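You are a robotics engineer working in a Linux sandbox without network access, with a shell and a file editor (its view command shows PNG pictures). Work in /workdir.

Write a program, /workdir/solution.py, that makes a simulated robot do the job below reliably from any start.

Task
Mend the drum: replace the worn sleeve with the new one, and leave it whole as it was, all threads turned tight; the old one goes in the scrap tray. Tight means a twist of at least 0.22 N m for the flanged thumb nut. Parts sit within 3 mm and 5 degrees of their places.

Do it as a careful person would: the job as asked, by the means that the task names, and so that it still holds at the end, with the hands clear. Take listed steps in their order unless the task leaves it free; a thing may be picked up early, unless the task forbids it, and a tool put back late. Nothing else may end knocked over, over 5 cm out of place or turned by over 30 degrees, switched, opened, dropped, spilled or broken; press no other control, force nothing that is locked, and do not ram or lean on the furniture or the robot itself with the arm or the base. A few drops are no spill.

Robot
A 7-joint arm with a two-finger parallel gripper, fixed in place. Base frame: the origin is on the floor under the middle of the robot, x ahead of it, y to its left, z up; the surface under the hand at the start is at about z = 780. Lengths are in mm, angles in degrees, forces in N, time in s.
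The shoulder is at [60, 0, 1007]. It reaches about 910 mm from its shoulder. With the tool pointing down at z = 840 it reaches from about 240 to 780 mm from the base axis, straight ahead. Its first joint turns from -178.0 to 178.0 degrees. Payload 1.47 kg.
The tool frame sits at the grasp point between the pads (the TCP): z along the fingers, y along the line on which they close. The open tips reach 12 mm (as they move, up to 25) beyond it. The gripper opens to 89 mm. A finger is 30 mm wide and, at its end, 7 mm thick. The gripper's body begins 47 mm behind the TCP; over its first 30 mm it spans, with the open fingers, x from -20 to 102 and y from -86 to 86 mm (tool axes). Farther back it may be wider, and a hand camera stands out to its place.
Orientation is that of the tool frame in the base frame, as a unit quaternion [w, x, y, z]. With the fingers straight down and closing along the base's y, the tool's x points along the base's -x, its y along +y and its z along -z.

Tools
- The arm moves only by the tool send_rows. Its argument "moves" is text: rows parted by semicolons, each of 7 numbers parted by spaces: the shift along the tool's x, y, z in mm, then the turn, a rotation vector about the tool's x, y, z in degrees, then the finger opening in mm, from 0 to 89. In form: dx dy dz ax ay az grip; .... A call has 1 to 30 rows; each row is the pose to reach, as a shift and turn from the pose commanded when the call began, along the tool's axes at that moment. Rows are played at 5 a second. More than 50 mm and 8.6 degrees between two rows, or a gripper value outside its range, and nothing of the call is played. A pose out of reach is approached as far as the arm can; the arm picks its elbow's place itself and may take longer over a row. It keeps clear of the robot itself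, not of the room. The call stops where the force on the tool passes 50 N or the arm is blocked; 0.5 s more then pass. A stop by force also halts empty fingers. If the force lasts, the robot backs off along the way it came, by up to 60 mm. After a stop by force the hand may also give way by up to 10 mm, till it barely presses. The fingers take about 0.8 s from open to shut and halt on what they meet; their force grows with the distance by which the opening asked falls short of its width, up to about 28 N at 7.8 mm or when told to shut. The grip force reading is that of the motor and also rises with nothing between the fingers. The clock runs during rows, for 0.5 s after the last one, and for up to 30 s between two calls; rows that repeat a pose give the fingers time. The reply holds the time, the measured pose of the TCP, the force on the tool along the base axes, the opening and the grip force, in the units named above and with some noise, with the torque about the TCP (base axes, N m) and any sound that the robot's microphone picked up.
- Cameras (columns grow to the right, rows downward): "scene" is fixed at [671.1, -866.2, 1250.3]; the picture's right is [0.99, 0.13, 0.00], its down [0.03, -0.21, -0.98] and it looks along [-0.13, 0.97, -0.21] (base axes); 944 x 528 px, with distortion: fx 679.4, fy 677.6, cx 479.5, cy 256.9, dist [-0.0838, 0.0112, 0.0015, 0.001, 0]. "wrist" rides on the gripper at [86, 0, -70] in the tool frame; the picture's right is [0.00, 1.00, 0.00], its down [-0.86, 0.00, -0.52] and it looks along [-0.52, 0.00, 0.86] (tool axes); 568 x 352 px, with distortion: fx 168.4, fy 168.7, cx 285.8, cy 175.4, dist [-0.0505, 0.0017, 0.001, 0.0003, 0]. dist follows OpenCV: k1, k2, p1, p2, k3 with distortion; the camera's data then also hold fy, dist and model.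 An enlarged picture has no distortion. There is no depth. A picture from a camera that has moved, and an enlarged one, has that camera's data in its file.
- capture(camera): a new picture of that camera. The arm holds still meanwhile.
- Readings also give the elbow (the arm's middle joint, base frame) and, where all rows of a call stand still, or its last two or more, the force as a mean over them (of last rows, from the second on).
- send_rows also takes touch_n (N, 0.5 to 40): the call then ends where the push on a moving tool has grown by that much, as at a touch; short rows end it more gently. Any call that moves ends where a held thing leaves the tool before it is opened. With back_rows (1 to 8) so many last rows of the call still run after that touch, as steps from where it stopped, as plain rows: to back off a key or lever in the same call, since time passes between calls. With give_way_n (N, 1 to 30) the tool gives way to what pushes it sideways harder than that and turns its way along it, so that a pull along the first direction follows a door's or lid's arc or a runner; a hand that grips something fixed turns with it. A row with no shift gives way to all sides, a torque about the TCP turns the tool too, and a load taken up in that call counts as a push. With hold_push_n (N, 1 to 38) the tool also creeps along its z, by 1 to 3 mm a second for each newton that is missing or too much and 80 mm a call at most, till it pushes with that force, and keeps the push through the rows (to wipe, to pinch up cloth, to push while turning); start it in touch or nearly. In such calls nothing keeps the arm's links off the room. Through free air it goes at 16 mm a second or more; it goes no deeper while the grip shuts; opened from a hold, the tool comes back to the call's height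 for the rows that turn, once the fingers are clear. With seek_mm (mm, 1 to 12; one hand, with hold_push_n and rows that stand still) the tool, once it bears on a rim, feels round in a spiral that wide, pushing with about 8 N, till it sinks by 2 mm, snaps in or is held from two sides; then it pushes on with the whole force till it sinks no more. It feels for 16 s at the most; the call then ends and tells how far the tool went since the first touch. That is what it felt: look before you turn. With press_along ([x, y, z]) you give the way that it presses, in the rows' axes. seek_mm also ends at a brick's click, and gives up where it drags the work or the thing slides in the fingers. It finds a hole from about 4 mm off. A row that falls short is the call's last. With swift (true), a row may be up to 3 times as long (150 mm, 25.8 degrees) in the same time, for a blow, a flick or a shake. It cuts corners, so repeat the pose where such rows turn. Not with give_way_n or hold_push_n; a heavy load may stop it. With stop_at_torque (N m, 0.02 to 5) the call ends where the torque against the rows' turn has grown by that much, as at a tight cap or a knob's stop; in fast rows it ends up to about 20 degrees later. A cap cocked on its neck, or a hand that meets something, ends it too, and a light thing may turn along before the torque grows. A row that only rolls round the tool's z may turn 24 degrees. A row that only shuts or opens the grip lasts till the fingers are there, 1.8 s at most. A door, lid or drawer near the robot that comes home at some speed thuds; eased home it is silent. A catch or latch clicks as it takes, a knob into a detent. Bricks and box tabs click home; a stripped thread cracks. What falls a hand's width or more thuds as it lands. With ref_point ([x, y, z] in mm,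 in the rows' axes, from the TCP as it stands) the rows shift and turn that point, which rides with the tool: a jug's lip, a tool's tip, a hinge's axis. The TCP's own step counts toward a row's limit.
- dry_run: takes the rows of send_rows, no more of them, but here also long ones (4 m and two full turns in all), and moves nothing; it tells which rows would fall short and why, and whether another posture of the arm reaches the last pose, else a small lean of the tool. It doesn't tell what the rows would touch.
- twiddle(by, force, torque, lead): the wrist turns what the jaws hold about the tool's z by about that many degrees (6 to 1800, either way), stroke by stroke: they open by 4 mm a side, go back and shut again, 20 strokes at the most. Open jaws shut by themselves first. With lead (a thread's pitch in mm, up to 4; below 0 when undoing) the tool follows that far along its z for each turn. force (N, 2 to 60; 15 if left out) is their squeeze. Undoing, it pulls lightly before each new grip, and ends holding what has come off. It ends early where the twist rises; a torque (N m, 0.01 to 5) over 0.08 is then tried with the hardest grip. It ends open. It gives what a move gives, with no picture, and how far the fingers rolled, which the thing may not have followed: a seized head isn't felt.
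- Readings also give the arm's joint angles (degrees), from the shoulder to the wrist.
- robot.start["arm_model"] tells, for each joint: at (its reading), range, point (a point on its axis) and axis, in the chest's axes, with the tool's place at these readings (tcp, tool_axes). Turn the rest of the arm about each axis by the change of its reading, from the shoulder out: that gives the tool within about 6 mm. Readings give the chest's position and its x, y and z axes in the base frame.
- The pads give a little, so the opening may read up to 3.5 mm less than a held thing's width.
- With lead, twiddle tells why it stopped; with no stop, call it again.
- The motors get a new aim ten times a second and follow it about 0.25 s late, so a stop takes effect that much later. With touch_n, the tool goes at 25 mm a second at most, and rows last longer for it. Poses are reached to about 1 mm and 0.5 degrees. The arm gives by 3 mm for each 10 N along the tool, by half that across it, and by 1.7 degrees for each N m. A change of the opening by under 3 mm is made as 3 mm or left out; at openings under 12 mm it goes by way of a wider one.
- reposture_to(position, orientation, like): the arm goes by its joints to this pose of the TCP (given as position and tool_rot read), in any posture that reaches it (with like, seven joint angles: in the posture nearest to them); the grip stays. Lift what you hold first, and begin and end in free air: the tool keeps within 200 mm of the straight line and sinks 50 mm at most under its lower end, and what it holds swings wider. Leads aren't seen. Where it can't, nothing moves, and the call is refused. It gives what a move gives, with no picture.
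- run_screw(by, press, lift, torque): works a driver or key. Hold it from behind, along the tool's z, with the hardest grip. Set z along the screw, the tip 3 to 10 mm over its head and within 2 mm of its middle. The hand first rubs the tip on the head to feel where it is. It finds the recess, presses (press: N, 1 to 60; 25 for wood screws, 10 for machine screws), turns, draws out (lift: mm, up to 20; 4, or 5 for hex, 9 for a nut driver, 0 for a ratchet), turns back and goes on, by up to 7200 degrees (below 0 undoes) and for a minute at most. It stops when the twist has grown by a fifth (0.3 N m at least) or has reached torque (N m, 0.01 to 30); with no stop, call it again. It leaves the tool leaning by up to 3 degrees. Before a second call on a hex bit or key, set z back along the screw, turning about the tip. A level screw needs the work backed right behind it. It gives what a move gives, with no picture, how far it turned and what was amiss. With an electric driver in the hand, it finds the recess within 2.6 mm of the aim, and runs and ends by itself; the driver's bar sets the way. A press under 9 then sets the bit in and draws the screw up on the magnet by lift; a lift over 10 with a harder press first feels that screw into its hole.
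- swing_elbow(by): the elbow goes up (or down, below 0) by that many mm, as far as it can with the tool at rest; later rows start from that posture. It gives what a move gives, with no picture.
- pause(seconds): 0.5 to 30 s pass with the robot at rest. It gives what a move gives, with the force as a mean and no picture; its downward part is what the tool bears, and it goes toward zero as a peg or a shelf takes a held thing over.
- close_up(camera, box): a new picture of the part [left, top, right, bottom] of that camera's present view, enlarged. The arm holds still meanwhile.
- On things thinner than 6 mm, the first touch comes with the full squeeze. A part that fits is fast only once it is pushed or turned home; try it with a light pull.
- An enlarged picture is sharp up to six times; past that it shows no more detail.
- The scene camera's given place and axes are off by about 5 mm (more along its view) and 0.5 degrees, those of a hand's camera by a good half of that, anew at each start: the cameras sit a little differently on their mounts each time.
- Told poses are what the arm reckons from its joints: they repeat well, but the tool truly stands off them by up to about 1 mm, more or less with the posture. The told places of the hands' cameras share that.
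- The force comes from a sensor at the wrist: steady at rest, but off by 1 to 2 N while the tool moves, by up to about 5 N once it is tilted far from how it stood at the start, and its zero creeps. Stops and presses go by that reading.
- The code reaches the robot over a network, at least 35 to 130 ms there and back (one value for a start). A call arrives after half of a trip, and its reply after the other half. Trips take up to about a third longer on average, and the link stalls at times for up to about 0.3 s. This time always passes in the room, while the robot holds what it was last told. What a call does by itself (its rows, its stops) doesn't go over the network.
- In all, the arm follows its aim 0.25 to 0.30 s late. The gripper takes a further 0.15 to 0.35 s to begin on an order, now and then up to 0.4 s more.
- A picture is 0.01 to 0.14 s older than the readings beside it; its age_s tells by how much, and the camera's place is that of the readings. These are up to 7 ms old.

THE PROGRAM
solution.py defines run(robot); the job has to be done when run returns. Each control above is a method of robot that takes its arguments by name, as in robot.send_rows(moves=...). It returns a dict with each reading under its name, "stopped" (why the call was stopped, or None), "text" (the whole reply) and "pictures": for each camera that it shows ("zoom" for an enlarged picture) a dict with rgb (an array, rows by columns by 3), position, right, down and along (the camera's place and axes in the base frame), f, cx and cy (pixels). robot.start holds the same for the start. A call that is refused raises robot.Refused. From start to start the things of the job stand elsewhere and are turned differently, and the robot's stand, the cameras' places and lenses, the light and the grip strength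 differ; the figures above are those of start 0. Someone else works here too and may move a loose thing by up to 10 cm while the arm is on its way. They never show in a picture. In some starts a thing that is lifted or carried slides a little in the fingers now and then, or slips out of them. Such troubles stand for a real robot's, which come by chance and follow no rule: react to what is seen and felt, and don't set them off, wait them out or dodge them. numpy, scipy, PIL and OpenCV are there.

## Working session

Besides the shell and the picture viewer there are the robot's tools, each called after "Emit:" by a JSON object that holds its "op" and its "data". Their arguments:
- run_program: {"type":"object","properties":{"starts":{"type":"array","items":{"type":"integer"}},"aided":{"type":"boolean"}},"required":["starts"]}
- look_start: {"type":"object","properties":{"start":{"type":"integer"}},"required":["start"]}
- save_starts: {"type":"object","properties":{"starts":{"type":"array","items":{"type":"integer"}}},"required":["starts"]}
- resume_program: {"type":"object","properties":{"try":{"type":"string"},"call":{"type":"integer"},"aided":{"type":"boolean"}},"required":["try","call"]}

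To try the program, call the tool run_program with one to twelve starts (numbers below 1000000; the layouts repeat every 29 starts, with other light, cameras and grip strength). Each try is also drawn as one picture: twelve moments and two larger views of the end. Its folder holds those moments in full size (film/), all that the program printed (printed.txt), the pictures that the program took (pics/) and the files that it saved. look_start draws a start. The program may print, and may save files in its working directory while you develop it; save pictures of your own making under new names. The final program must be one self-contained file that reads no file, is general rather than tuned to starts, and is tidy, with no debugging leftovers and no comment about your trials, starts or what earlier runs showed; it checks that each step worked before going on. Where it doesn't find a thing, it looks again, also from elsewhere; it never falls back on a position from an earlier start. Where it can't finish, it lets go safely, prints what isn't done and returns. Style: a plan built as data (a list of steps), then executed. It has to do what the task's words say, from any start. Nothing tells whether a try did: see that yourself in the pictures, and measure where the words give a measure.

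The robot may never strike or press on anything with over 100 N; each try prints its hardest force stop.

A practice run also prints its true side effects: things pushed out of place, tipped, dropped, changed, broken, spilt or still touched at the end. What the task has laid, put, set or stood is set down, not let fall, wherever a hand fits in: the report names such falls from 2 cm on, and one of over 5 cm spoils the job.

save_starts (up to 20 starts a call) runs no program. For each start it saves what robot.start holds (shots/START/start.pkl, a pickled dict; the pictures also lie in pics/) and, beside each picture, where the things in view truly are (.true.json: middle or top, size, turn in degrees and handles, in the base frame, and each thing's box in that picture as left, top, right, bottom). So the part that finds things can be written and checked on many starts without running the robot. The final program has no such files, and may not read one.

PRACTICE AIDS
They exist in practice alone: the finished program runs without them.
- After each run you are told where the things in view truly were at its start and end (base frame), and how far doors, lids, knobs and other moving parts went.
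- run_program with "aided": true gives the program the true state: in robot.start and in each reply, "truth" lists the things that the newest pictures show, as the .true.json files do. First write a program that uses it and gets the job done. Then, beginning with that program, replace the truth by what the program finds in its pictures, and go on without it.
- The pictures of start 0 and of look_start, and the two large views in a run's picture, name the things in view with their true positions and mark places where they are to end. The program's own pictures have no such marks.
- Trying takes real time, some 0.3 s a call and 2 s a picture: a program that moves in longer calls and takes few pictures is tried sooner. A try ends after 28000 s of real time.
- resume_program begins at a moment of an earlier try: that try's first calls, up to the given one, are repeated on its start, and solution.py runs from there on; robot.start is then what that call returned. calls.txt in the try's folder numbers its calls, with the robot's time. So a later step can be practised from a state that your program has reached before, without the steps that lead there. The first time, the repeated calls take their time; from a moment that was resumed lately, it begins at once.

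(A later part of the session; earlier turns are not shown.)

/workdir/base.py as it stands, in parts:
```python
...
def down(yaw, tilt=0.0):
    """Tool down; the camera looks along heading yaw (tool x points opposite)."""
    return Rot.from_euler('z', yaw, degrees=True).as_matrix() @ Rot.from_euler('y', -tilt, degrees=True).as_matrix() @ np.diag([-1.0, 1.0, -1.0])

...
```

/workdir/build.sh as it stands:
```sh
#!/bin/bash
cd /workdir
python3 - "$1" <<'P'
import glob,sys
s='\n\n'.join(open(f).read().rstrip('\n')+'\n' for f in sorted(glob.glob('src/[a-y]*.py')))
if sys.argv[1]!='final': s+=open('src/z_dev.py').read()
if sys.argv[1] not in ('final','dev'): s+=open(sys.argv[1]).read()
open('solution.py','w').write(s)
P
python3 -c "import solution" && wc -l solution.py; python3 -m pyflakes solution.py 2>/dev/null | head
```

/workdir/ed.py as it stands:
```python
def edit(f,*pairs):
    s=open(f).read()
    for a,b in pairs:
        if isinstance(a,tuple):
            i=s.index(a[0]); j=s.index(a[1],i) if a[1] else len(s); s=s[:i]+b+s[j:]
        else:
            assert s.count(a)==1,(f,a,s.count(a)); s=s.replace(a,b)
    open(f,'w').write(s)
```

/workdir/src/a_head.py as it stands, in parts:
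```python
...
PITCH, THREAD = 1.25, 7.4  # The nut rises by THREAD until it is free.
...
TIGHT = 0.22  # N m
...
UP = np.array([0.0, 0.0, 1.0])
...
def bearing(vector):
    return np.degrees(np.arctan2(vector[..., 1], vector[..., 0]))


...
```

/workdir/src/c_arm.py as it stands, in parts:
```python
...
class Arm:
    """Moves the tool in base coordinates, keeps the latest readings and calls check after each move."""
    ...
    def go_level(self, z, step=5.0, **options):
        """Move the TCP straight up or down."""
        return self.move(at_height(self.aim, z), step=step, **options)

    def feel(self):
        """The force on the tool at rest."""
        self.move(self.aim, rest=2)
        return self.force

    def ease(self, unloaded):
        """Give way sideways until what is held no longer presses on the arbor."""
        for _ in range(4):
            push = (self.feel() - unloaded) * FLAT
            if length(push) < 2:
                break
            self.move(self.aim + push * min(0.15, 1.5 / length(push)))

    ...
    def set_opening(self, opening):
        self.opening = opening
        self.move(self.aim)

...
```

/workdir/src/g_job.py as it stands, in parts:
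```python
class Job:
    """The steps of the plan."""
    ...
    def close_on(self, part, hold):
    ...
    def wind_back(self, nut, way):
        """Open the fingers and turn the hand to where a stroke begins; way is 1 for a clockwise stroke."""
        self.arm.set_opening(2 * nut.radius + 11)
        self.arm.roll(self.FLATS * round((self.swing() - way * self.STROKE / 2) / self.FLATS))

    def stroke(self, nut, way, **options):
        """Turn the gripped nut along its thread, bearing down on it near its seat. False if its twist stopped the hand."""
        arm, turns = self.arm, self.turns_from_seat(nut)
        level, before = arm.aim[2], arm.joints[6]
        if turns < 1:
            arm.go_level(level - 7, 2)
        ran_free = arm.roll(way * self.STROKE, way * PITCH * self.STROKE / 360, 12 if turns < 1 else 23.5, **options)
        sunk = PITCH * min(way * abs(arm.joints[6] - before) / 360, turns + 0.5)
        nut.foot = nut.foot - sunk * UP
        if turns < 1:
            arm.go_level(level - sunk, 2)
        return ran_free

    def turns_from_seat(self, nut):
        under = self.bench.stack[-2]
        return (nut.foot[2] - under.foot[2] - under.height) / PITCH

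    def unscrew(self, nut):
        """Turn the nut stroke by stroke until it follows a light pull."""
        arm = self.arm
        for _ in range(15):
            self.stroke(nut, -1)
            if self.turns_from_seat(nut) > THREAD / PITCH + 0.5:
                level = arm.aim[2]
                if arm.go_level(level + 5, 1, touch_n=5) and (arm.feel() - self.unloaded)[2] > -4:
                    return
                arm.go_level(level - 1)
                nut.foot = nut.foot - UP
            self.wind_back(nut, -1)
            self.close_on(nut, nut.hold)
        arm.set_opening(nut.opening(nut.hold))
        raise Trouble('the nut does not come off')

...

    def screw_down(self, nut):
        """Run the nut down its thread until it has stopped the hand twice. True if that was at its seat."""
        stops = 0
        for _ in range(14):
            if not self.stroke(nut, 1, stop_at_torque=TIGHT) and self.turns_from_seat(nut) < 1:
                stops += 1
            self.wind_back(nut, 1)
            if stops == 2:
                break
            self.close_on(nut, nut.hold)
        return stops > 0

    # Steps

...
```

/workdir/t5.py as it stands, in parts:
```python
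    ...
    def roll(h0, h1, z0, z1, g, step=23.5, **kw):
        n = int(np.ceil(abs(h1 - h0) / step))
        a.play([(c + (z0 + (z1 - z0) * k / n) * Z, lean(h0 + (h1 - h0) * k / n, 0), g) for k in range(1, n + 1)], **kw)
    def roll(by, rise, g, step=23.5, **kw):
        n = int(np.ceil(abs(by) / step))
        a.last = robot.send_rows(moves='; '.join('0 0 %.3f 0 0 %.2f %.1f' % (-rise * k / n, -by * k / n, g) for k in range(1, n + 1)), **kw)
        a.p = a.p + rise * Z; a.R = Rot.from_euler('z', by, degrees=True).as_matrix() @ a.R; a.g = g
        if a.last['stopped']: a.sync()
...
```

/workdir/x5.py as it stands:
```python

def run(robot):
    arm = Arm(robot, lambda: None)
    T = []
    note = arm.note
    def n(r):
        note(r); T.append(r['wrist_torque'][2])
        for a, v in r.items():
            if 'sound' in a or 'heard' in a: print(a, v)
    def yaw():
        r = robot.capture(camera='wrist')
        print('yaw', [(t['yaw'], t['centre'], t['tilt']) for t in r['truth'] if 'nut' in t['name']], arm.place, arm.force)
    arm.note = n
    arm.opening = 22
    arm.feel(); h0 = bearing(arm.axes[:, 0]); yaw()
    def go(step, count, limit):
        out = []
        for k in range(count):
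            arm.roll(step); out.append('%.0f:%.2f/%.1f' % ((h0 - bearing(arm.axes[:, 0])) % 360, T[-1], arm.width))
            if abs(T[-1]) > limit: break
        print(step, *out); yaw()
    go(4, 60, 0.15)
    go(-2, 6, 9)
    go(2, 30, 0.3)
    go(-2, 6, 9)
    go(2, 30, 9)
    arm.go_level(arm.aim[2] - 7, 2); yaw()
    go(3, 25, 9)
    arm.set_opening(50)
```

Emit:
{"op": "resume_program", "data": {"try": "026_start222", "call": 424, "aided": true}}

```text
start 222: the program ran to its end; ended at 868 s after 85 calls; force stops 0; side effects: none; picture: runs/031_start222/film.png
truly, at the start (base frame, mm): arbor block middle [521.0, 290.0, 867.0], turned -129.0 degrees; new sleeve middle [544.0, 97.0, 796.0], turned -82.0 degrees; spacer ring middle [521.0, 290.0, 848.0], turned -129.0 degrees; blue sleeve middle [521.0, 290.0, 870.0], turned -129.0 degrees; spacer ring middle [521.0, 290.0, 892.0], turned -129.0 degrees; yellow sleeve middle [521.0, 290.0, 914.0], turned -129.0 degrees; flanged thumb nut middle [521.0, 290.0, 940.0], turned -129.0 degrees; worn sleeve middle [521.0, 290.0, 826.0], turned -129.0 degrees; scrap top [442.0, 485.0, 784.0], turned -105.0 degrees; wooden holder middle [360.0, 240.0, 859.0], turned -90.0 degrees
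truly, at the end (base frame, mm): arbor block middle [521.0, 290.0, 867.0], turned -129.0 degrees; new sleeve middle [522.0, 289.0, 826.0], turned 118.0 degrees; spacer ring middle [522.0, 289.0, 848.0], turned -135.0 degrees; blue sleeve middle [522.0, 289.0, 870.0], turned -170.0 degrees; spacer ring middle [522.0, 289.0, 892.0], turned 75.0 degrees; yellow sleeve middle [522.0, 289.0, 914.0], turned -130.0 degrees; flanged thumb nut middle [521.0, 290.0, 940.0], turned 152.0 degrees; worn sleeve middle [443.0, 484.0, 800.0], turned 64.0 degrees; scrap top [442.0, 485.0, 784.0], turned -105.0 degrees; wooden holder middle [360.0, 240.0, 859.0], turned -90.0 degrees; leaflet middle [722.0, 223.0, 913.0], turned -90.0 degrees; scrap tray middle [442.0, 485.0, 797.0], turned -105.0 degrees
yaw [(-81.0, [521.0, 290.0, 940.0], 0)] [521.9 289.2 960.7] [0.52 0.02 0.65]
4 4:0.33/31.2
yaw [(-84.0, [521.0, 290.0, 940.0], 0)] [522.  289.2 960.6] [ 0.6 -0.7  0.4]
-2 3:-0.25/31.2 1:-0.26/31.2 359:-0.09/31.2 357:-0.02/31.2 354:-0.13/31.2 353:-0.05/31.2
yaw [(-73.0, [521.0, 290.0, 940.0], 0)] [522.  289.2 960.6] [1.  0.  0.2]
2 354:0.16/31.2 356:0.23/31.2 358:0.22/31.2 360:0.24/31.2 2:0.25/31.2 4:0.33/31.2
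yaw [(-84.0, [521.0, 290.0, 940.0], 0)] [522.  289.2 960.5] [1.  0.1 0.3]
-2 3:-0.25/31.2 0:-0.20/31.2 359:-0.15/31.2 357:-0.13/31.2 355:-0.11/31.2 353:-0.17/31.2
yaw [(-73.0, [521.0, 290.0, 940.0], 0)] [522.1 289.2 960.5] [-0.3 -0.3  0.3]
2 354:0.17/31.2 356:0.20/31.2 358:0.21/31.2 360:0.16/31.2 2:0.25/31.2 4:0.34/31.2 6:0.34/31.2 8:0.41/31.2 10:0.35/31.2 11:0.55/31.6 13:0.58/31.6 15:0.63/31.6 17:0.57/31.6 19:0.55/32.1 21:0.51/32.3 24:0.36/32.8 25:0.37/32.8 27:0.43/32.8 29:0.38/33.2 32:0.12/33.2 34:0.08/33.2 36:0.01/33.2 38:0.09/33.2 40:0.11/33.2 42:0.12/33.2 44:0.14/33.2 46:0.14/33.2 48:0.15/33.2 50:0.16/33.2 52:0.17/33.2
yaw [(-122.0, [521.0, 290.0, 940.0], 0)] [521.9 289.  960.1] [2.9 4.1 0.1]
yaw [(-123.0, [521.0, 290.0, 940.0], 0)] [521.9 289.  960.1] [-2.5  0.8  5.8]
3 55:0.06/32.8 58:0.06/31.2 61:0.05/31.2 64:0.05/31.2 67:0.04/31.2 70:0.06/31.2 73:0.05/31.2 76:0.07/31.2 79:0.02/31.2 82:0.06/31.2 85:0.04/31.2 88:0.08/31.2 91:0.05/31.2 94:0.05/31.2 97:0.05/31.2 100:0.08/31.2 103:0.05/31.2 106:0.07/31.2 109:0.07/31.2 112:0.04/31.2 115:0.07/31.2 118:0.04/31.2 121:0.07/31.2 124:0.05/31.2 127:0.06/31.2
yaw [(152.0, [521.0, 290.0, 939.0], 0)] [521.5 288.7 958.9] [-5.6 -0.4  6. ]
```

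```bash
cd /workdir && cat runs/*/log.txt | grep -o -i -E "(crack|click|thud|snap)[a-z]*" | sort | uniq -c; cat > x5h.py <<'P'

class X:
    def __init__(s, robot):
        s.robot = robot; s.arm = arm = Arm(robot, lambda: None); s.T = 0
        note = arm.note
        def n(r):
            note(r); s.T = r['wrist_torque'][2]; s.r = r
            for a, v in r.items():
                if 'sound' in a or 'heard' in a: print(a, v)
        arm.note = n
        arm.set_opening(22); arm.feel(); s.h0 = bearing(arm.axes[:, 0]); s.z0 = arm.aim[2]; s.yaw()
    def yaw(s):
        r = s.robot.capture(camera='wrist')
        print('  yaw', [(t['yaw'], t['centre'][2], t['tilt']) for t in r['truth'] if 'nut' in t['name']], s.arm.force)
    def go(s, step, count, limit=9):
        out = []; arm = s.arm
        for k in range(count):
            arm.roll(step); out.append('%.0f' % (100 * s.T) + ('/%.0f' % (10 * (arm.width - 31.2)) if arm.width > 31.7 else ''))
            if abs(s.T) > limit: break
        print(step, ':', *out); s.yaw()
    def push(s, d):
        s.arm.go_level(s.z0 - d, 2); s.arm.ease(np.zeros(3)); print('push', d, s.arm.force)
P
cat x5h.py > x5.py; cat >> x5.py <<'P'
def run(robot):
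    x = X(robot)
    x.go(2, 3); x.go(-2, 3)
    x.push(3); x.go(2, 3); x.go(-2, 3)
    x.push(7); x.go(2, 3); x.go(-2, 3)
    x.push(0); x.go(2, 3); x.go(-2, 3)
    x.push(-3); x.go(2, 3); x.go(-2, 3)
    x.push(7); x.go(5, 45, 0.3); x.go(-2, 4); x.go(2, 4)
    x.push(0); x.go(-2, 4); x.go(2, 4)
    x.push(7); x.go(-2, 4); x.go(2, 4)
    x.push(0); x.arm.set_opening(50)
P
./build.sh x5.py
```

```text
     97 thud
1702 solution.py
```

Emit:
{"op": "resume_program", "data": {"try": "026_start222", "call": 424, "aided": true}}

```text
start 222: the program ran to its end; ended at 927 s after 150 calls; force stops 0; side effects: none; picture: runs/032_start222/film.png
truly, at the start (base frame, mm): arbor block middle [521.0, 290.0, 867.0], turned -129.0 degrees; new sleeve middle [544.0, 97.0, 796.0], turned -82.0 degrees; spacer ring middle [521.0, 290.0, 848.0], turned -129.0 degrees; blue sleeve middle [521.0, 290.0, 870.0], turned -129.0 degrees; spacer ring middle [521.0, 290.0, 892.0], turned -129.0 degrees; yellow sleeve middle [521.0, 290.0, 914.0], turned -129.0 degrees; flanged thumb nut middle [521.0, 290.0, 940.0], turned -129.0 degrees; worn sleeve middle [521.0, 290.0, 826.0], turned -129.0 degrees; scrap top [442.0, 485.0, 784.0], turned -105.0 degrees; wooden holder middle [360.0, 240.0, 859.0], turned -90.0 degrees
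truly, at the end (base frame, mm): arbor block middle [521.0, 290.0, 867.0], turned -130.0 degrees; new sleeve middle [521.0, 289.0, 826.0], turned 117.0 degrees; spacer ring middle [521.0, 289.0, 848.0], turned -136.0 degrees; blue sleeve middle [522.0, 289.0, 870.0], turned -170.0 degrees; spacer ring middle [522.0, 289.0, 892.0], turned 75.0 degrees; yellow sleeve middle [521.0, 289.0, 914.0], turned -130.0 degrees; flanged thumb nut middle [521.0, 290.0, 940.0], turned 107.0 degrees; worn sleeve middle [443.0, 484.0, 800.0], turned 64.0 degrees; scrap top [442.0, 485.0, 784.0], turned -105.0 degrees; wooden holder middle [360.0, 240.0, 859.0], turned -90.0 degrees; leaflet middle [722.0, 223.0, 913.0], turned -90.0 degrees; scrap tray middle [442.0, 485.0, 797.0], turned -105.0 degrees
  yaw [(-81.0, 940.0, 0)] [0.5  0.06 0.69]
2 : 23 19 38
  yaw [(-86.0, 940.0, 0)] [ 0.5 -0.6  0.1]
-2 : -33 -28 -19
  yaw [(-81.0, 940.0, 0)] [-1. -1.  1.]
push 3 [0.16 0.37 4.37]
2 : 4 5 7
  yaw [(-87.0, 940.0, 0)] [0.5 0.4 4.6]
-2 : -4 -3 -3
  yaw [(-81.0, 940.0, 0)] [-0.1  0.2  4.8]
push 7 [-0.45 -1.14 10.05]
2 : 4 4 4
  yaw [(-87.0, 940.0, 0)] [-0.6 -1.5  9.4]
-2 : -4 -3 -3
  yaw [(-81.0, 940.0, 0)] [-0.7 -0.6  9.6]
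push 0 [0.3  0.21 0.57]
2 : 14 20 24
  yaw [(-86.0, 940.0, 0)] [-0.7 -1.4  0.3]
-2 : -33 -30 -15
  yaw [(-81.0, 940.0, 0)] [0.3 0.4 0. ]
push -3 [ 1.2   0.3  -6.88]
2 : 4 4 4
  yaw [(-87.0, 940.0, 0)] [ 0.5 -0.1 -8.8]
-2 : -2 -2 0
  yaw [(-81.0, 940.0, 0)] [ 0.9  0.3 -9.1]
push 7 [-0.53 -0.48  6.03]
5 : 4 4 4 7 1 6 4 2 3 5 5 5 3 5 6 9 4 4 7 7 11 10 4 8 7 6 5 8 10 11 17 9 21 20 53
  yaw [(107.0, 939.0, 0)] [-0.1 -1.7  4.3]
-2 : -6 -13 -11 -16
  yaw [(112.0, 939.0, 0)] [-0.4 -0.3  4. ]
2 : 19 20 24 44
  yaw [(107.0, 939.0, 0)] [-0.4 -1.5  3.8]
push 0 [ 0.1  -0.44  0.22]
-2 : -18 -46 -50 -54/11
  yaw [(107.0, 940.0, 0)] [1.7 2.2 0. ]
2 : -7/9 -9 32 55
  yaw [(107.0, 940.0, 0)] [ 0.3 -0.4  0.3]
push 7 [-1.08 -0.18  5.92]
-2 : -6 -3 -3 -2
  yaw [(113.0, 939.0, 0)] [-1.8 -0.3  6.3]
2 : 7 7 5 52
  yaw [(107.0, 939.0, 0)] [-1.  -0.7  6.4]
push 0 [1.16 0.03 0.25]
```

```bash
cd /workdir && cat x5h.py > x5.py; cat >> x5.py <<'P'
def run(robot):
    x = X(robot)
    arm = x.arm
    for k in range(12):
        if arm.width < 31.7: break
        arm.set_opening(45); arm.roll(-4); arm.set_opening(22)
    print(arm.width); x.yaw()
    x.push(7); x.go(0.3, 12, 0.12); x.go(-0.2, 30); x.go(-3, 6)
    x.go(3, 4); x.go(0.5, 40, 0.15); x.go(-0.2, 20)
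    x.go(0.5, 40, 0.4); x.go(-0.2, 25)
    x.push(0); x.arm.set_opening(50)
P
./build.sh x5.py
```

```text
1702 solution.py
```

Emit:
{"op": "resume_program", "data": {"try": "026_start218", "call": 51, "aided": true}}

```text
start 218: the program ran to its end; ended at 234 s after 213 calls; force stops 0; side effects: none; picture: runs/033_start218/film.png
truly, at the start (base frame, mm): arbor block middle [495.0, 111.0, 867.0], turned -87.0 degrees; new sleeve middle [497.0, -38.0, 796.0], turned -89.0 degrees; spacer ring middle [495.0, 111.0, 848.0], turned -87.0 degrees; blue sleeve middle [495.0, 111.0, 870.0], turned -87.0 degrees; spacer ring middle [495.0, 111.0, 892.0], turned -87.0 degrees; yellow sleeve middle [495.0, 111.0, 914.0], turned -87.0 degrees; flanged thumb nut middle [495.0, 111.0, 940.0], turned -87.0 degrees; worn sleeve middle [495.0, 111.0, 826.0], turned -87.0 degrees; scrap top [506.0, 431.0, 784.0], turned -92.0 degrees; wooden holder middle [360.0, 140.0, 859.0], turned -90.0 degrees
truly, at the end (base frame, mm): arbor block middle [495.0, 111.0, 867.0], turned -87.0 degrees; new sleeve middle [497.0, -38.0, 796.0], turned -89.0 degrees; spacer ring middle [495.0, 111.0, 848.0], turned -87.0 degrees; blue sleeve middle [495.0, 111.0, 870.0], turned -87.0 degrees; spacer ring middle [495.0, 111.0, 892.0], turned -87.0 degrees; yellow sleeve middle [494.0, 112.0, 914.0], turned -87.0 degrees; flanged thumb nut middle [495.0, 111.0, 940.0], turned -113.0 degrees; worn sleeve middle [495.0, 111.0, 826.0], turned -87.0 degrees; scrap top [506.0, 431.0, 784.0], turned -92.0 degrees; wooden holder middle [360.0, 140.0, 859.0], turned -90.0 degrees; leaflet middle [709.0, 196.0, 913.0], turned -90.0 degrees; scrap tray middle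 [506.0, 431.0, 797.0], turned -92.0 degrees; wooden holder middle [445.0, -300.0, 859.0], turned 12.0 degrees; wooden holder middle [555.0, -313.0, 859.0], turned 5.0 degrees
  yaw [(-87.0, 940.0, 0)] [ 0.43 -0.32 -0.09]
31.6
  yaw [(-88.0, 940.0, 0)] [-0.1  -0.2  -0.19]
push 7 [-1.   0.3  9.8]
0.3 : -2 2 2 2 2 4 1 3 2 2 -1 3
  yaw [(-93.0, 940.0, 0)] [-1.2  0.6  9.6]
-0.2 : 3 -1 -1 -4 -4 -4 -5 -3 -5 -5 -3 -4 -2 -4 -2 -5 -4 -3 -4 -4 -3 -1 -2 -1 -6 -2 -2 -3 -3 -4
  yaw [(-87.0, 940.0, 0)] [-0.9  0.  10. ]
-3 : -3 -4 -5 -5 -4 -4
  yaw [(-70.0, 940.0, 0)] [-0.9 -0.1 10.2]
3 : 4 4 4 3
  yaw [(-81.0, 940.0, 0)] [-0.9  0.3  9.8]
0.5 : 1 5 2 -1 1 4 4 4 3 3 2 -2 4 3 3 3 -1 1 4 0 5 3 -1 4 3 4 0 4 0 4 4 0 0 4 3 -1 -2 4 -3 3
  yaw [(-102.0, 940.0, 0)] [-0.4  0.5  7.9]
-0.2 : 1 0 2 -4 -2 -3 -3 -2 3 1 -2 -3 -2 -2 -4 -3 3 -2 3 -4
  yaw [(-98.0, 940.0, 0)] [-0.1  0.4  8.2]
0.5 : 3 1 3 3 4 3 3 3 -1 2 2 4 1 1 2 3 3 3 4 1 5 4 4 5 3 4 4 3 4 -1 0 3 4 -2 4 4 4 2 3 1
  yaw [(-117.0, 940.0, 0)] [ 1.1 -0.5  7.3]
-0.2 : -1 -1 1 -1 0 -3 1 -2 -2 5 -2 1 1 2 -2 1 1 1 -2 -1 1 -2 -2 -2 0
  yaw [(-113.0, 940.0, 0)] [ 1.4 -0.8  7.3]
push 0 [ 0.05 -0.09 -0.87]
```

```bash
cd /workdir && cat x5h.py > x5.py; cat >> x5.py <<'P'
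def run(robot):
    x = X(robot)
    arm = x.arm
    x.push(8); arm.roll(160, 0.55, 8); x.z0 -= 0.55; x.push(9); x.yaw()
    x.go(0.5, 60, 0.12); x.go(0.2, 20, 0.4); x.go(0, 3); x.go(-0.2, 25)
    x.go(-5, 12)
    for d in (6, 5, 4, 3, 2, 1, 0, -1, -2, -3, -4):
        x.push(d); x.go(1, 2, 0.4); x.go(-1, 2, 0.4)
    x.push(0); x.arm.set_opening(50)
P
./build.sh x5.py
```

```text
1700 solution.py
```

Emit:
{"op": "resume_program", "data": {"try": "026_start222", "call": 424, "aided": true}}

```text
start 222: the program ran to its end; ended at 957 s after 193 calls; force stops 0; side effects: none; picture: runs/034_start222/film.png
truly, at the start (base frame, mm): arbor block middle [521.0, 290.0, 867.0], turned -129.0 degrees; new sleeve middle [544.0, 97.0, 796.0], turned -82.0 degrees; spacer ring middle [521.0, 290.0, 848.0], turned -129.0 degrees; blue sleeve middle [521.0, 290.0, 870.0], turned -129.0 degrees; spacer ring middle [521.0, 290.0, 892.0], turned -129.0 degrees; yellow sleeve middle [521.0, 290.0, 914.0], turned -129.0 degrees; flanged thumb nut middle [521.0, 290.0, 940.0], turned -129.0 degrees; worn sleeve middle [521.0, 290.0, 826.0], turned -129.0 degrees; scrap top [442.0, 485.0, 784.0], turned -105.0 degrees; wooden holder middle [360.0, 240.0, 859.0], turned -90.0 degrees
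truly, at the end (base frame, mm): arbor block middle [521.0, 290.0, 867.0], turned -129.0 degrees; new sleeve middle [521.0, 289.0, 826.0], turned 118.0 degrees; spacer ring middle [521.0, 289.0, 848.0], turned -135.0 degrees; blue sleeve middle [522.0, 290.0, 870.0], turned -169.0 degrees; spacer ring middle [522.0, 289.0, 892.0], turned 76.0 degrees; yellow sleeve middle [521.0, 289.0, 913.0], turned -129.0 degrees; flanged thumb nut middle [521.0, 290.0, 939.0], turned 171.0 degrees; worn sleeve middle [443.0, 484.0, 800.0], turned 64.0 degrees; scrap top [442.0, 485.0, 784.0], turned -105.0 degrees; wooden holder middle [360.0, 240.0, 859.0], turned -90.0 degrees; leaflet middle [722.0, 223.0, 913.0], turned -90.0 degrees; scrap tray middle [442.0, 485.0, 797.0], turned -105.0 degrees
  yaw [(-81.0, 940.0, 0)] [0.5  0.06 0.69]
push 8 [-1.2  -1.33 11.51]
push 9 [-1.35 -0.11 12.11]
  yaw [(119.0, 939.0, 0)] [-1.35 -0.11 12.11]
0.5 : 2 -1 5 3 5 2 5 -1 4 4 5 3 1 5 -1 3 8 5 6 7 6 4 0 4 8 26
  yaw [(107.0, 939.0, 0)] [-0.2 -0.6 10.3]
0.2 : 26 38 38 44
  yaw [(107.0, 939.0, 0)] [-0.1 -0.7 10.4]
0 : 43 40 42
  yaw [(107.0, 939.0, 0)] [-0.13 -0.71 10.41]
-0.2 : 25 33 4 5 -2 -3 0 -3 -2 -1 -3 -3 1 0 -3 -3 4 -3 4 -4 -2 -2 1 -1 -2
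  yaw [(111.0, 939.0, 0)] [-0.7 -0.2 10.4]
-5 : -3 -3 -2 -3 -3 -3 -3 -3 -1 -3 -3 -2
  yaw [(171.0, 939.0, 0)] [-1.   0.1 10.4]
push 6 [0.95 1.24 5.72]
1 : 2 1
  yaw [(169.0, 939.0, 0)] [1.8 1.3 5.8]
-1 : -2 -2
  yaw [(170.0, 939.0, 0)] [1.  0.9 6.2]
push 5 [ 0.4  -0.25  4.97]
1 : 2 5
  yaw [(169.0, 939.0, 0)] [ 0.3 -0.5  5.1]
-1 : -3 -3
  yaw [(171.0, 939.0, 0)] [ 0.2 -0.2  5.3]
push 4 [0.95 0.33 3.88]
1 : 5 4
  yaw [(169.0, 939.0, 0)] [1.4 0.4 3.3]
-1 : -2 1
  yaw [(170.0, 939.0, 0)] [0.3 0.  4.2]
push 3 [-1.09 -0.74  3.83]
1 : 5 5
  yaw [(169.0, 939.0, 0)] [-0.5 -0.4  4.1]
-1 : -2 -1
  yaw [(170.0, 939.0, 0)] [0.4 0.2 3.3]
push 2 [ 0.11 -0.08  3.02]
1 : 6 3
  yaw [(169.0, 939.0, 0)] [0.7 0.2 2.1]
-1 : 2 1
  yaw [(170.0, 939.0, 0)] [-0.7 -0.7  4.3]
push 1 [ 0.59 -0.03  0.96]
1 : 2 -2
  yaw [(169.0, 939.0, 0)] [-0.1 -0.7  0.2]
-1 : 0 -1
  yaw [(170.0, 939.0, 0)] [ 0.7 -0.2  0.3]
push 0 [ 0.28 -0.27  0.19]
1 : 1 5
  yaw [(169.0, 939.0, 0)] [1.9 1.9 0.1]
-1 : -1 -2
  yaw [(171.0, 939.0, 0)] [2.4 2.3 0.2]
push -1 [ 0.51  0.15 -2.43]
1 : 5 5
  yaw [(169.0, 939.0, 0)] [-0.7 -0.8 -2.5]
-1 : -3 1
  yaw [(171.0, 939.0, 0)] [-1.  -1.1 -2.9]
push -2 [ 0.01 -0.43 -3.28]
1 : 5 1
  yaw [(169.0, 939.0, 0)] [-0.1 -0.4 -5.7]
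-1 : 1 -3
  yaw [(171.0, 939.0, 0)] [ 0.3 -0.4 -5.7]
push -3 [ 0.5  -0.13 -5.85]
1 : 4 -1
  yaw [(169.0, 939.0, 0)] [ 1.6  0.8 -8.3]
-1 : 2 2
  yaw [(171.0, 939.0, 0)] [ 0.4  0.  -7.9]
push -4 [ 1.2   0.34 -8.14]
1 : 4 1
  yaw [(169.0, 939.0, 0)] [ 1.6  0.6 -9.6]
-1 : 4 -2
  yaw [(171.0, 939.0, 0)] [ 1.7  0.5 -9.8]
push 0 [-0.56 -0.74 -0.13]
```

```bash
cd /workdir && head -50 x1.py x2.py x3.py | cut -c1-170; for d in runs/0*; do if grep -q twiddle $d/calls.txt; then echo -n "$d:$(grep -c twiddle $d/calls.txt) "; fi; done | sed 's/runs.//g; s/_start/s/g'
```

```text
==> x1.py <==

def run(robot):
    job = Job(robot); arm = job.arm; nut = job.bench.parts['nut']
    c = np.array([t['centre'] for t in robot.start['truth'] if t['name'] == 'arbor block'][0]); h = bearing(c - job.shoulder)
    arm.repose(at_height(c, 1060), lean(h + 140)); arm.opening = nut.opening
    arm.settle(at_height(c, 1000), lean(h + 140)); arm.go_level(961); arm.settle(at_height(c, 961), lean(h + 140))
    un = arm.force; job.close_on(nut); arm.ease(un)
    note = arm.note
    def note2(r):
        note(r)
        for k in r:
            if 'sound' in k or 'heard' in k: print('SOUND', r[k])
    arm.note = note2
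    def T(n=4):
        o = [arm.torque[2]]
        for _ in range(n - 1): arm.move(arm.aim); o.append(arm.torque[2])
        return np.array(o)
    def yaws():
        t = {t['name'][:5]: t for t in robot.capture(camera='wrist')['truth']}
        return '(b%d n%d y%d)' % (wrap(y0 - t['arbor']['yaw']), wrap(t['arbor']['yaw'] - t['flang']['yaw']), wrap(t['arbor']['yaw'] - t['yello']['yaw']))
    y0 = [t['yaw'] for t in robot.start['truth'] if t['name'] == 'arbor block'][0]
    def sweep(by, n, lim):
        o = []
        for k in range(n):
            arm.roll(by, by / 360, step=5); t = T(); o.append('%d±%d' % (100 * t.mean(), 100 * t.std()))
            if k % 4 == 3: o.append('F%.1f z%.1f' % (arm.force[2], arm.place[2]) + yaws())
            if abs(t.mean()) > lim: break
        print('by', by, *o, 'w%.1f' % arm.width, yaws())
    def tw(**k):
        r = robot.twiddle(**k); arm.note(r); arm.accept()
        print(k, r['clock'], r['stopped'], r['position'][2], r['text'].split(']]')[-1][:300], yaws())
    arm.set_opening(0)
    arm.go_level(arm.aim[2] - {596: 4, 700: 8, 448: 14, 552: 8}.get(c[0], 8), 1)
    sweep(20, 4, 0.6); sweep(6, 20, 0.5); sweep(-5, 12, 9); sweep(5, 16, 0.5)
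    arm.go_level(961); sweep(-5, 12, 9)
    arm.set_opening(60); arm.go_level(1040)

==> x2.py <==

def run(robot):
    _L.update(f=open('log.txt', 'w'), shots=[], troubles=[], clock=0, calls=0); robot = _Robot(robot)
    job = Job(robot); arm = job.arm; nut = job.bench.parts['nut']
    for step, *a in PLAN[:4]:
        for _ in range(4):
            try: step(job, *a); break
            except Trouble: pass
    job.bench.stack_top = lambda: 930.0
    for _ in range(4):
        try: job.thread(job.fetch('nut')); break
        except Trouble: pass
    def T(n=4):
        o = [arm.torque[2]]
        for _ in range(n - 1): arm.move(arm.aim); o.append(arm.torque[2])
        return np.array(o)
    def yaws():
        t = {t['name'][:5]: t for t in robot.capture(camera='wrist')['truth']}
        return '(b%d n%d %s)' % (wrap(y0 - t['arbor']['yaw']), wrap(t['arbor']['yaw'] - t['flang']['yaw']), t['flang']['foot_top_z'][0])
    y0 = [t['yaw'] for t in robot.start['truth'] if t['name'] == 'arbor block'][0]
    def sweep(by, n, lim):
        o = []
        for k in range(n):
            arm.roll(by, by / 360, step=5); t = T(); o.append('%d±%d' % (100 * t.mean(), 100 * t.std()))
            if k % 4 == 3: o.append('F%.1f z%.1f' % (arm.force[2], arm.place[2]) + yaws())
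            if abs(t.mean()) > lim: break
        print('by', by, *o, 'w%.1f' % arm.width, yaws())
    print(yaws())
    for k in range(14):
        ok = arm.roll(288, 1.0, 12 if k > 6 else 23.5, stop_at_torque=0.15); print(k, arm.place[2], arm.force[2], yaws(), end='; ')
        if not ok: break
        job.regrip(nut, -288)
    arm.set_opening(45); arm.roll(-72 * int((150 - job.swing()) / 72)); arm.set_opening(0)
    z = arm.aim[2]; press = job.bench.arbor[0] > 500
    arm.go_level(z - 8 if press else z + 6, 1)
    sweep(-5, 8, 9); sweep(5, 12, 0.7); sweep(10, 16, 0.7)
    arm.go_level(z, 1); sweep(-4, 12, 9); sweep(8, 8, 0.7)
    arm.set_opening(60); arm.go_level(1040)

==> x3.py <==

def _run(robot):
    job = Job(robot); arm = job.arm; B = job.bench
    def tries(f, *a):
        for _ in range(4):
            try: return f(*a)
            except Trouble: pass
    tries(job.find_drum); tries(job.survey)
    rng = np.random.default_rng(int(abs(B.arbor[0]) * 10)); out = []
    for name in ['new sleeve', 'nut', 'yellow sleeve', 'upper ring', 'blue sleeve', 'lower ring', 'worn sleeve']:
        part = B.parts[name]
        try: job.fetch(name)
        except Trouble:
            if part.axis is not None: tries(job.fetch, name)
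        if not job.held: continue
        g = B.free_spot(part, job.hold, job.swing()); here = arm.aim
        odd = rng.random() < (0.8 if name == 'nut' else 0.4)
        try:
            job.hover(g, 'x')
            if odd: arm.move(arm.aim + 20 * UP, lean(bearing(arm.aim_axes[:, 0]), -20 if job.hold.tilt else -45))
            v = (here - arm.aim) * FLAT; v *= rng.uniform(0.3, 1) * min(1, 160 / length(v))
            job.held = None; arm.opening = part.opening
            arm.move(arm.aim + v, step=rng.uniform(15, 45))
        except Trouble: pass
        at = at_height(arm.place, TABLE); part.foot = at
        arm.opening = 89; arm.move(arm.aim, rest=8)
        _L['stack'].append('drop ' + name)
        job.look_from_above(at, 150)
        T = [t for t in robot.capture(camera='wrist')['truth'] if t['name'].split()[-1] == name.split()[-1] and ('sleeve' not in name or t['name'] == name)
             and all(length((np.array(t['centre']) - p.middle)) > 12 for p in B.parts.values() if p.axis is not None)]
        if T:
            t = T[0]; c = np.array(t['centre'])
            out.append('%s%s d%d z%d t%d' % (name[:3], '*' * odd, length((c - at) * FLAT), t['foot_top_z'][0] - 780, t['tilt']))
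            _L['stack'][-1] += ' at %d %d %d' % tuple(c)
            job.look_from_above(at_height(c, TABLE) + rng.uniform(-70, 70, 3) * FLAT, 150); job.look_from_above(c, 45, 12)
            part.foot, part.axis = at_height(c, t['foot_top_z'][0]), UP
        else: out.append(name[:3] + ' gone')
        _L['stack'].pop()
    print(*out, sep='; ')
005s0:6 016s0:3 016s11:3 023s100:1 023s101:2 023s102:1 023s103:1 023s104:1 023s105:1 023s106:2 023s107:1 023s108:1 023s109:1 023s110:2 023s111:2 024s116:1 024s117:1 024s120:1 024s121:1 024s122:1 024s123:1 025s201:1 025s202:1 025s203:1 025s204:2 025s205:1 025s206:1 025s207:1 025s208:1 025s209:1 025s210:1 025s211:1 026s212:1 026s213:1 026s214:1 026s215:1 026s216:2 026s217:1 026s218:1 026s219:1 026s220:2 026s221:1 026s222:1 026s223:1 027s218:1 grep: runs/006_start2/calls.txt: No such file or directory
```

```bash
cd /workdir && sed -i "s/if 'nut' in t\['name'\]\]/if 'nut' in t['name'] or 'yellow' in t['name']]/" x5h.py && cat x5h.py > x5.py; cat >> x5.py <<'P'
def run(robot):
    x = X(robot)
    arm = x.arm
    print([t for t in robot.capture(camera='wrist')['truth'] if 'nut' in t['name']])
    def test(label):
        arm.go_level(x.z0, 2); arm.set_opening(45); arm.set_opening(22); arm.ease(np.zeros(3)); print(label)
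        x.go(-0.7, 4, 0.3); x.go(0.7, 4, 0.3); arm.set_opening(45); arm.set_opening(22)
    x.push(9); arm.roll(109, 0.4, 8); x.z0 -= 0.4; x.yaw(); test('quick')
    x.push(9); robot.pause(seconds=30); robot.pause(seconds=30); x.yaw(); test('static')
    x.push(9); arm.roll(55, 0.2, 8); x.go(0.5, 40, 0.35); arm.roll(-63, -0.2, 8); x.yaw(); test('stop and back')
    x.push(16); x.yaw(); test('hard')
    x.arm.set_opening(50)
P
./build.sh x5.py
```

```text
1703 solution.py
```

Emit:
{"op": "resume_program", "data": {"try": "026_start222", "call": 424, "aided": true}}

```text
start 222: the program ran to its end; ended at 977 s after 118 calls; force stops 0; side effects: none; picture: runs/035_start222/film.png
truly, at the start (base frame, mm): arbor block middle [521.0, 290.0, 867.0], turned -129.0 degrees; new sleeve middle [544.0, 97.0, 796.0], turned -82.0 degrees; spacer ring middle [521.0, 290.0, 848.0], turned -129.0 degrees; blue sleeve middle [521.0, 290.0, 870.0], turned -129.0 degrees; spacer ring middle [521.0, 290.0, 892.0], turned -129.0 degrees; yellow sleeve middle [521.0, 290.0, 914.0], turned -129.0 degrees; flanged thumb nut middle [521.0, 290.0, 940.0], turned -129.0 degrees; worn sleeve middle [521.0, 290.0, 826.0], turned -129.0 degrees; scrap top [442.0, 485.0, 784.0], turned -105.0 degrees; wooden holder middle [360.0, 240.0, 859.0], turned -90.0 degrees
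truly, at the end (base frame, mm): arbor block middle [521.0, 290.0, 867.0], turned -129.0 degrees; new sleeve middle [521.0, 289.0, 826.0], turned 118.0 degrees; spacer ring middle [521.0, 289.0, 848.0], turned -135.0 degrees; blue sleeve middle [522.0, 289.0, 870.0], turned -169.0 degrees; spacer ring middle [522.0, 289.0, 892.0], turned 76.0 degrees; yellow sleeve middle [521.0, 289.0, 914.0], turned -129.0 degrees; flanged thumb nut middle [521.0, 290.0, 940.0], turned 168.0 degrees; worn sleeve middle [443.0, 484.0, 800.0], turned 64.0 degrees; scrap top [442.0, 485.0, 784.0], turned -105.0 degrees; wooden holder middle [360.0, 240.0, 859.0], turned -90.0 degrees; leaflet middle [722.0, 223.0, 913.0], turned -90.0 degrees; scrap tray middle [442.0, 485.0, 797.0], turned -105.0 degrees
  yaw [(-129.0, 914.0, 0), (-81.0, 940.0, 0)] [0.5  0.06 0.69]
[{'name': 'flanged thumb nut', 'centre': [521.0, 290.0, 940.0], 'size': [42.0, 40.0, 20.0], 'yaw': -81.0, 'tilt': 0, 'foot_top_z': [930.0, 950.0]}]
push 9 [-0.53 -0.09 12.24]
  yaw [(-129.0, 914.0, 0), (170.0, 939.0, 0)] [-0.9 -0.3 11.7]
quick
-0.7 : -25 -19 -44
  yaw [(-129.0, 914.0, 0), (171.0, 940.0, 0)] [4.9 3.9 0.3]
0.7 : -3 4 27 34
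  yaw [(-129.0, 914.0, 0), (171.0, 940.0, 0)] [4.  1.4 0.4]
push 9 [-0.32 -0.45 10.24]
  yaw [(-129.0, 914.0, 0), (170.0, 939.0, 0)] [-0.32 -0.45 10.24]
static
-0.7 : -3 -1 -2 -2
  yaw [(-129.0, 914.0, 0), (172.0, 939.0, 0)] [6.3 4.1 0.3]
0.7 : 3 5 5 3
  yaw [(-129.0, 914.0, 0), (170.0, 939.0, 0)] [4.5 2.  0.3]
push 9 [ 0.09 -0.29 10.32]
0.5 : 4 6 6 4 8 4 8 4 4 6 3 -2 0 4 1 5 29 40
  yaw [(-129.0, 913.0, 0), (107.0, 939.0, 0)] [ 0.  -0.8 10.1]
  yaw [(-129.0, 913.0, 0), (169.0, 939.0, 0)] [-0.8 -0.4 10.1]
stop and back
-0.7 : -22 -38
  yaw [(-129.0, 914.0, 0), (169.0, 940.0, 0)] [-1.2 -0.4  1.4]
0.7 : -4 27 36
  yaw [(-129.0, 914.0, 0), (169.0, 939.0, 0)] [ 0.2 -0.5  0. ]
push 16 [-1.24 -1.45 19.48]
  yaw [(-129.0, 914.0, 0), (168.0, 939.0, 0)] [-1.24 -1.45 19.48]
hard
-0.7 : -17 -26 -40
  yaw [(-129.0, 914.0, 0), (168.0, 940.0, 0)] [8.7 5.4 0.2]
0.7 : -4 12 16 35
  yaw [(-129.0, 914.0, 0), (168.0, 940.0, 0)] [5.3 3.2 0.4]
```

```bash
cd /workdir && rm -rf src_old4 && cp -r src src_old4 && python3 - <<'P'
from ed import edit
edit('src/g_job.py',
 (('    def stroke(self', '    def turns_from_seat'), '''    def stroke(self, nut, way, bear_down, **options):
        """Turn the gripped nut along its thread, slowly near its seat. False if its twist stopped the hand."""
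        arm, turns = self.arm, self.turns_from_seat(nut)
        level, before = arm.aim[2], arm.joints[6]
        if bear_down:
            arm.go_level(level - 7, 2)
        ran_free = arm.roll(way * self.STROKE, way * PITCH * self.STROKE / 360, 12 if turns < 1 else 23.5, **options)
        sunk = PITCH * min(way * abs(arm.joints[6] - before) / 360, turns + 0.5)
        nut.foot = nut.foot - sunk * UP
        if bear_down:
            arm.go_level(level - sunk, 2)
        return ran_free

'''),
 ("self.stroke(nut, -1)\n", "self.stroke(nut, -1, bear_down=self.turns_from_seat(nut) < 1)\n"),
 (('    def screw_down(self', '    # Steps'), '''    def screw_down(self, nut):
        """Run the nut down until it stops the hand, then twice more while bearing down. True if it came to its seat."""
        stops = 0
        for _ in range(15):
            if not self.stroke(nut, 1, bear_down=stops > 0, stop_at_torque=TIGHT) and self.turns_from_seat(nut) < 1:
                stops += 1
            self.wind_back(nut, 1)
            if stops == 3:
                break
            self.close_on(nut, nut.hold)
        return stops > 1

'''))
P
cat > x6.py <<'P'

_stroke = Job.stroke
def _yaw(s):
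    T = {t['name']: t for t in s.robot.capture(camera='wrist')['truth']}
    n = T.get('flanged thumb nut'); b = T.get('arbor block')
    return '%d/%d/b%d' % (n['yaw'], n['centre'][2] - 940, b['yaw']) if n and b else '?'
def _stroke2(s, nut, way, bear_down, **k):
    t = s.turns_from_seat(nut)
    r = _stroke(s, nut, way, bear_down, **k)
    if way > 0 and t < 1.6: print('%.2f%s%s' % (s.turns_from_seat(nut), 'P' * bear_down, '' if r else 'S'), _yaw(s), end='; ')
    return r
Job.stroke = _stroke2
P
./build.sh x6.py
```

```text
1681 solution.py
```

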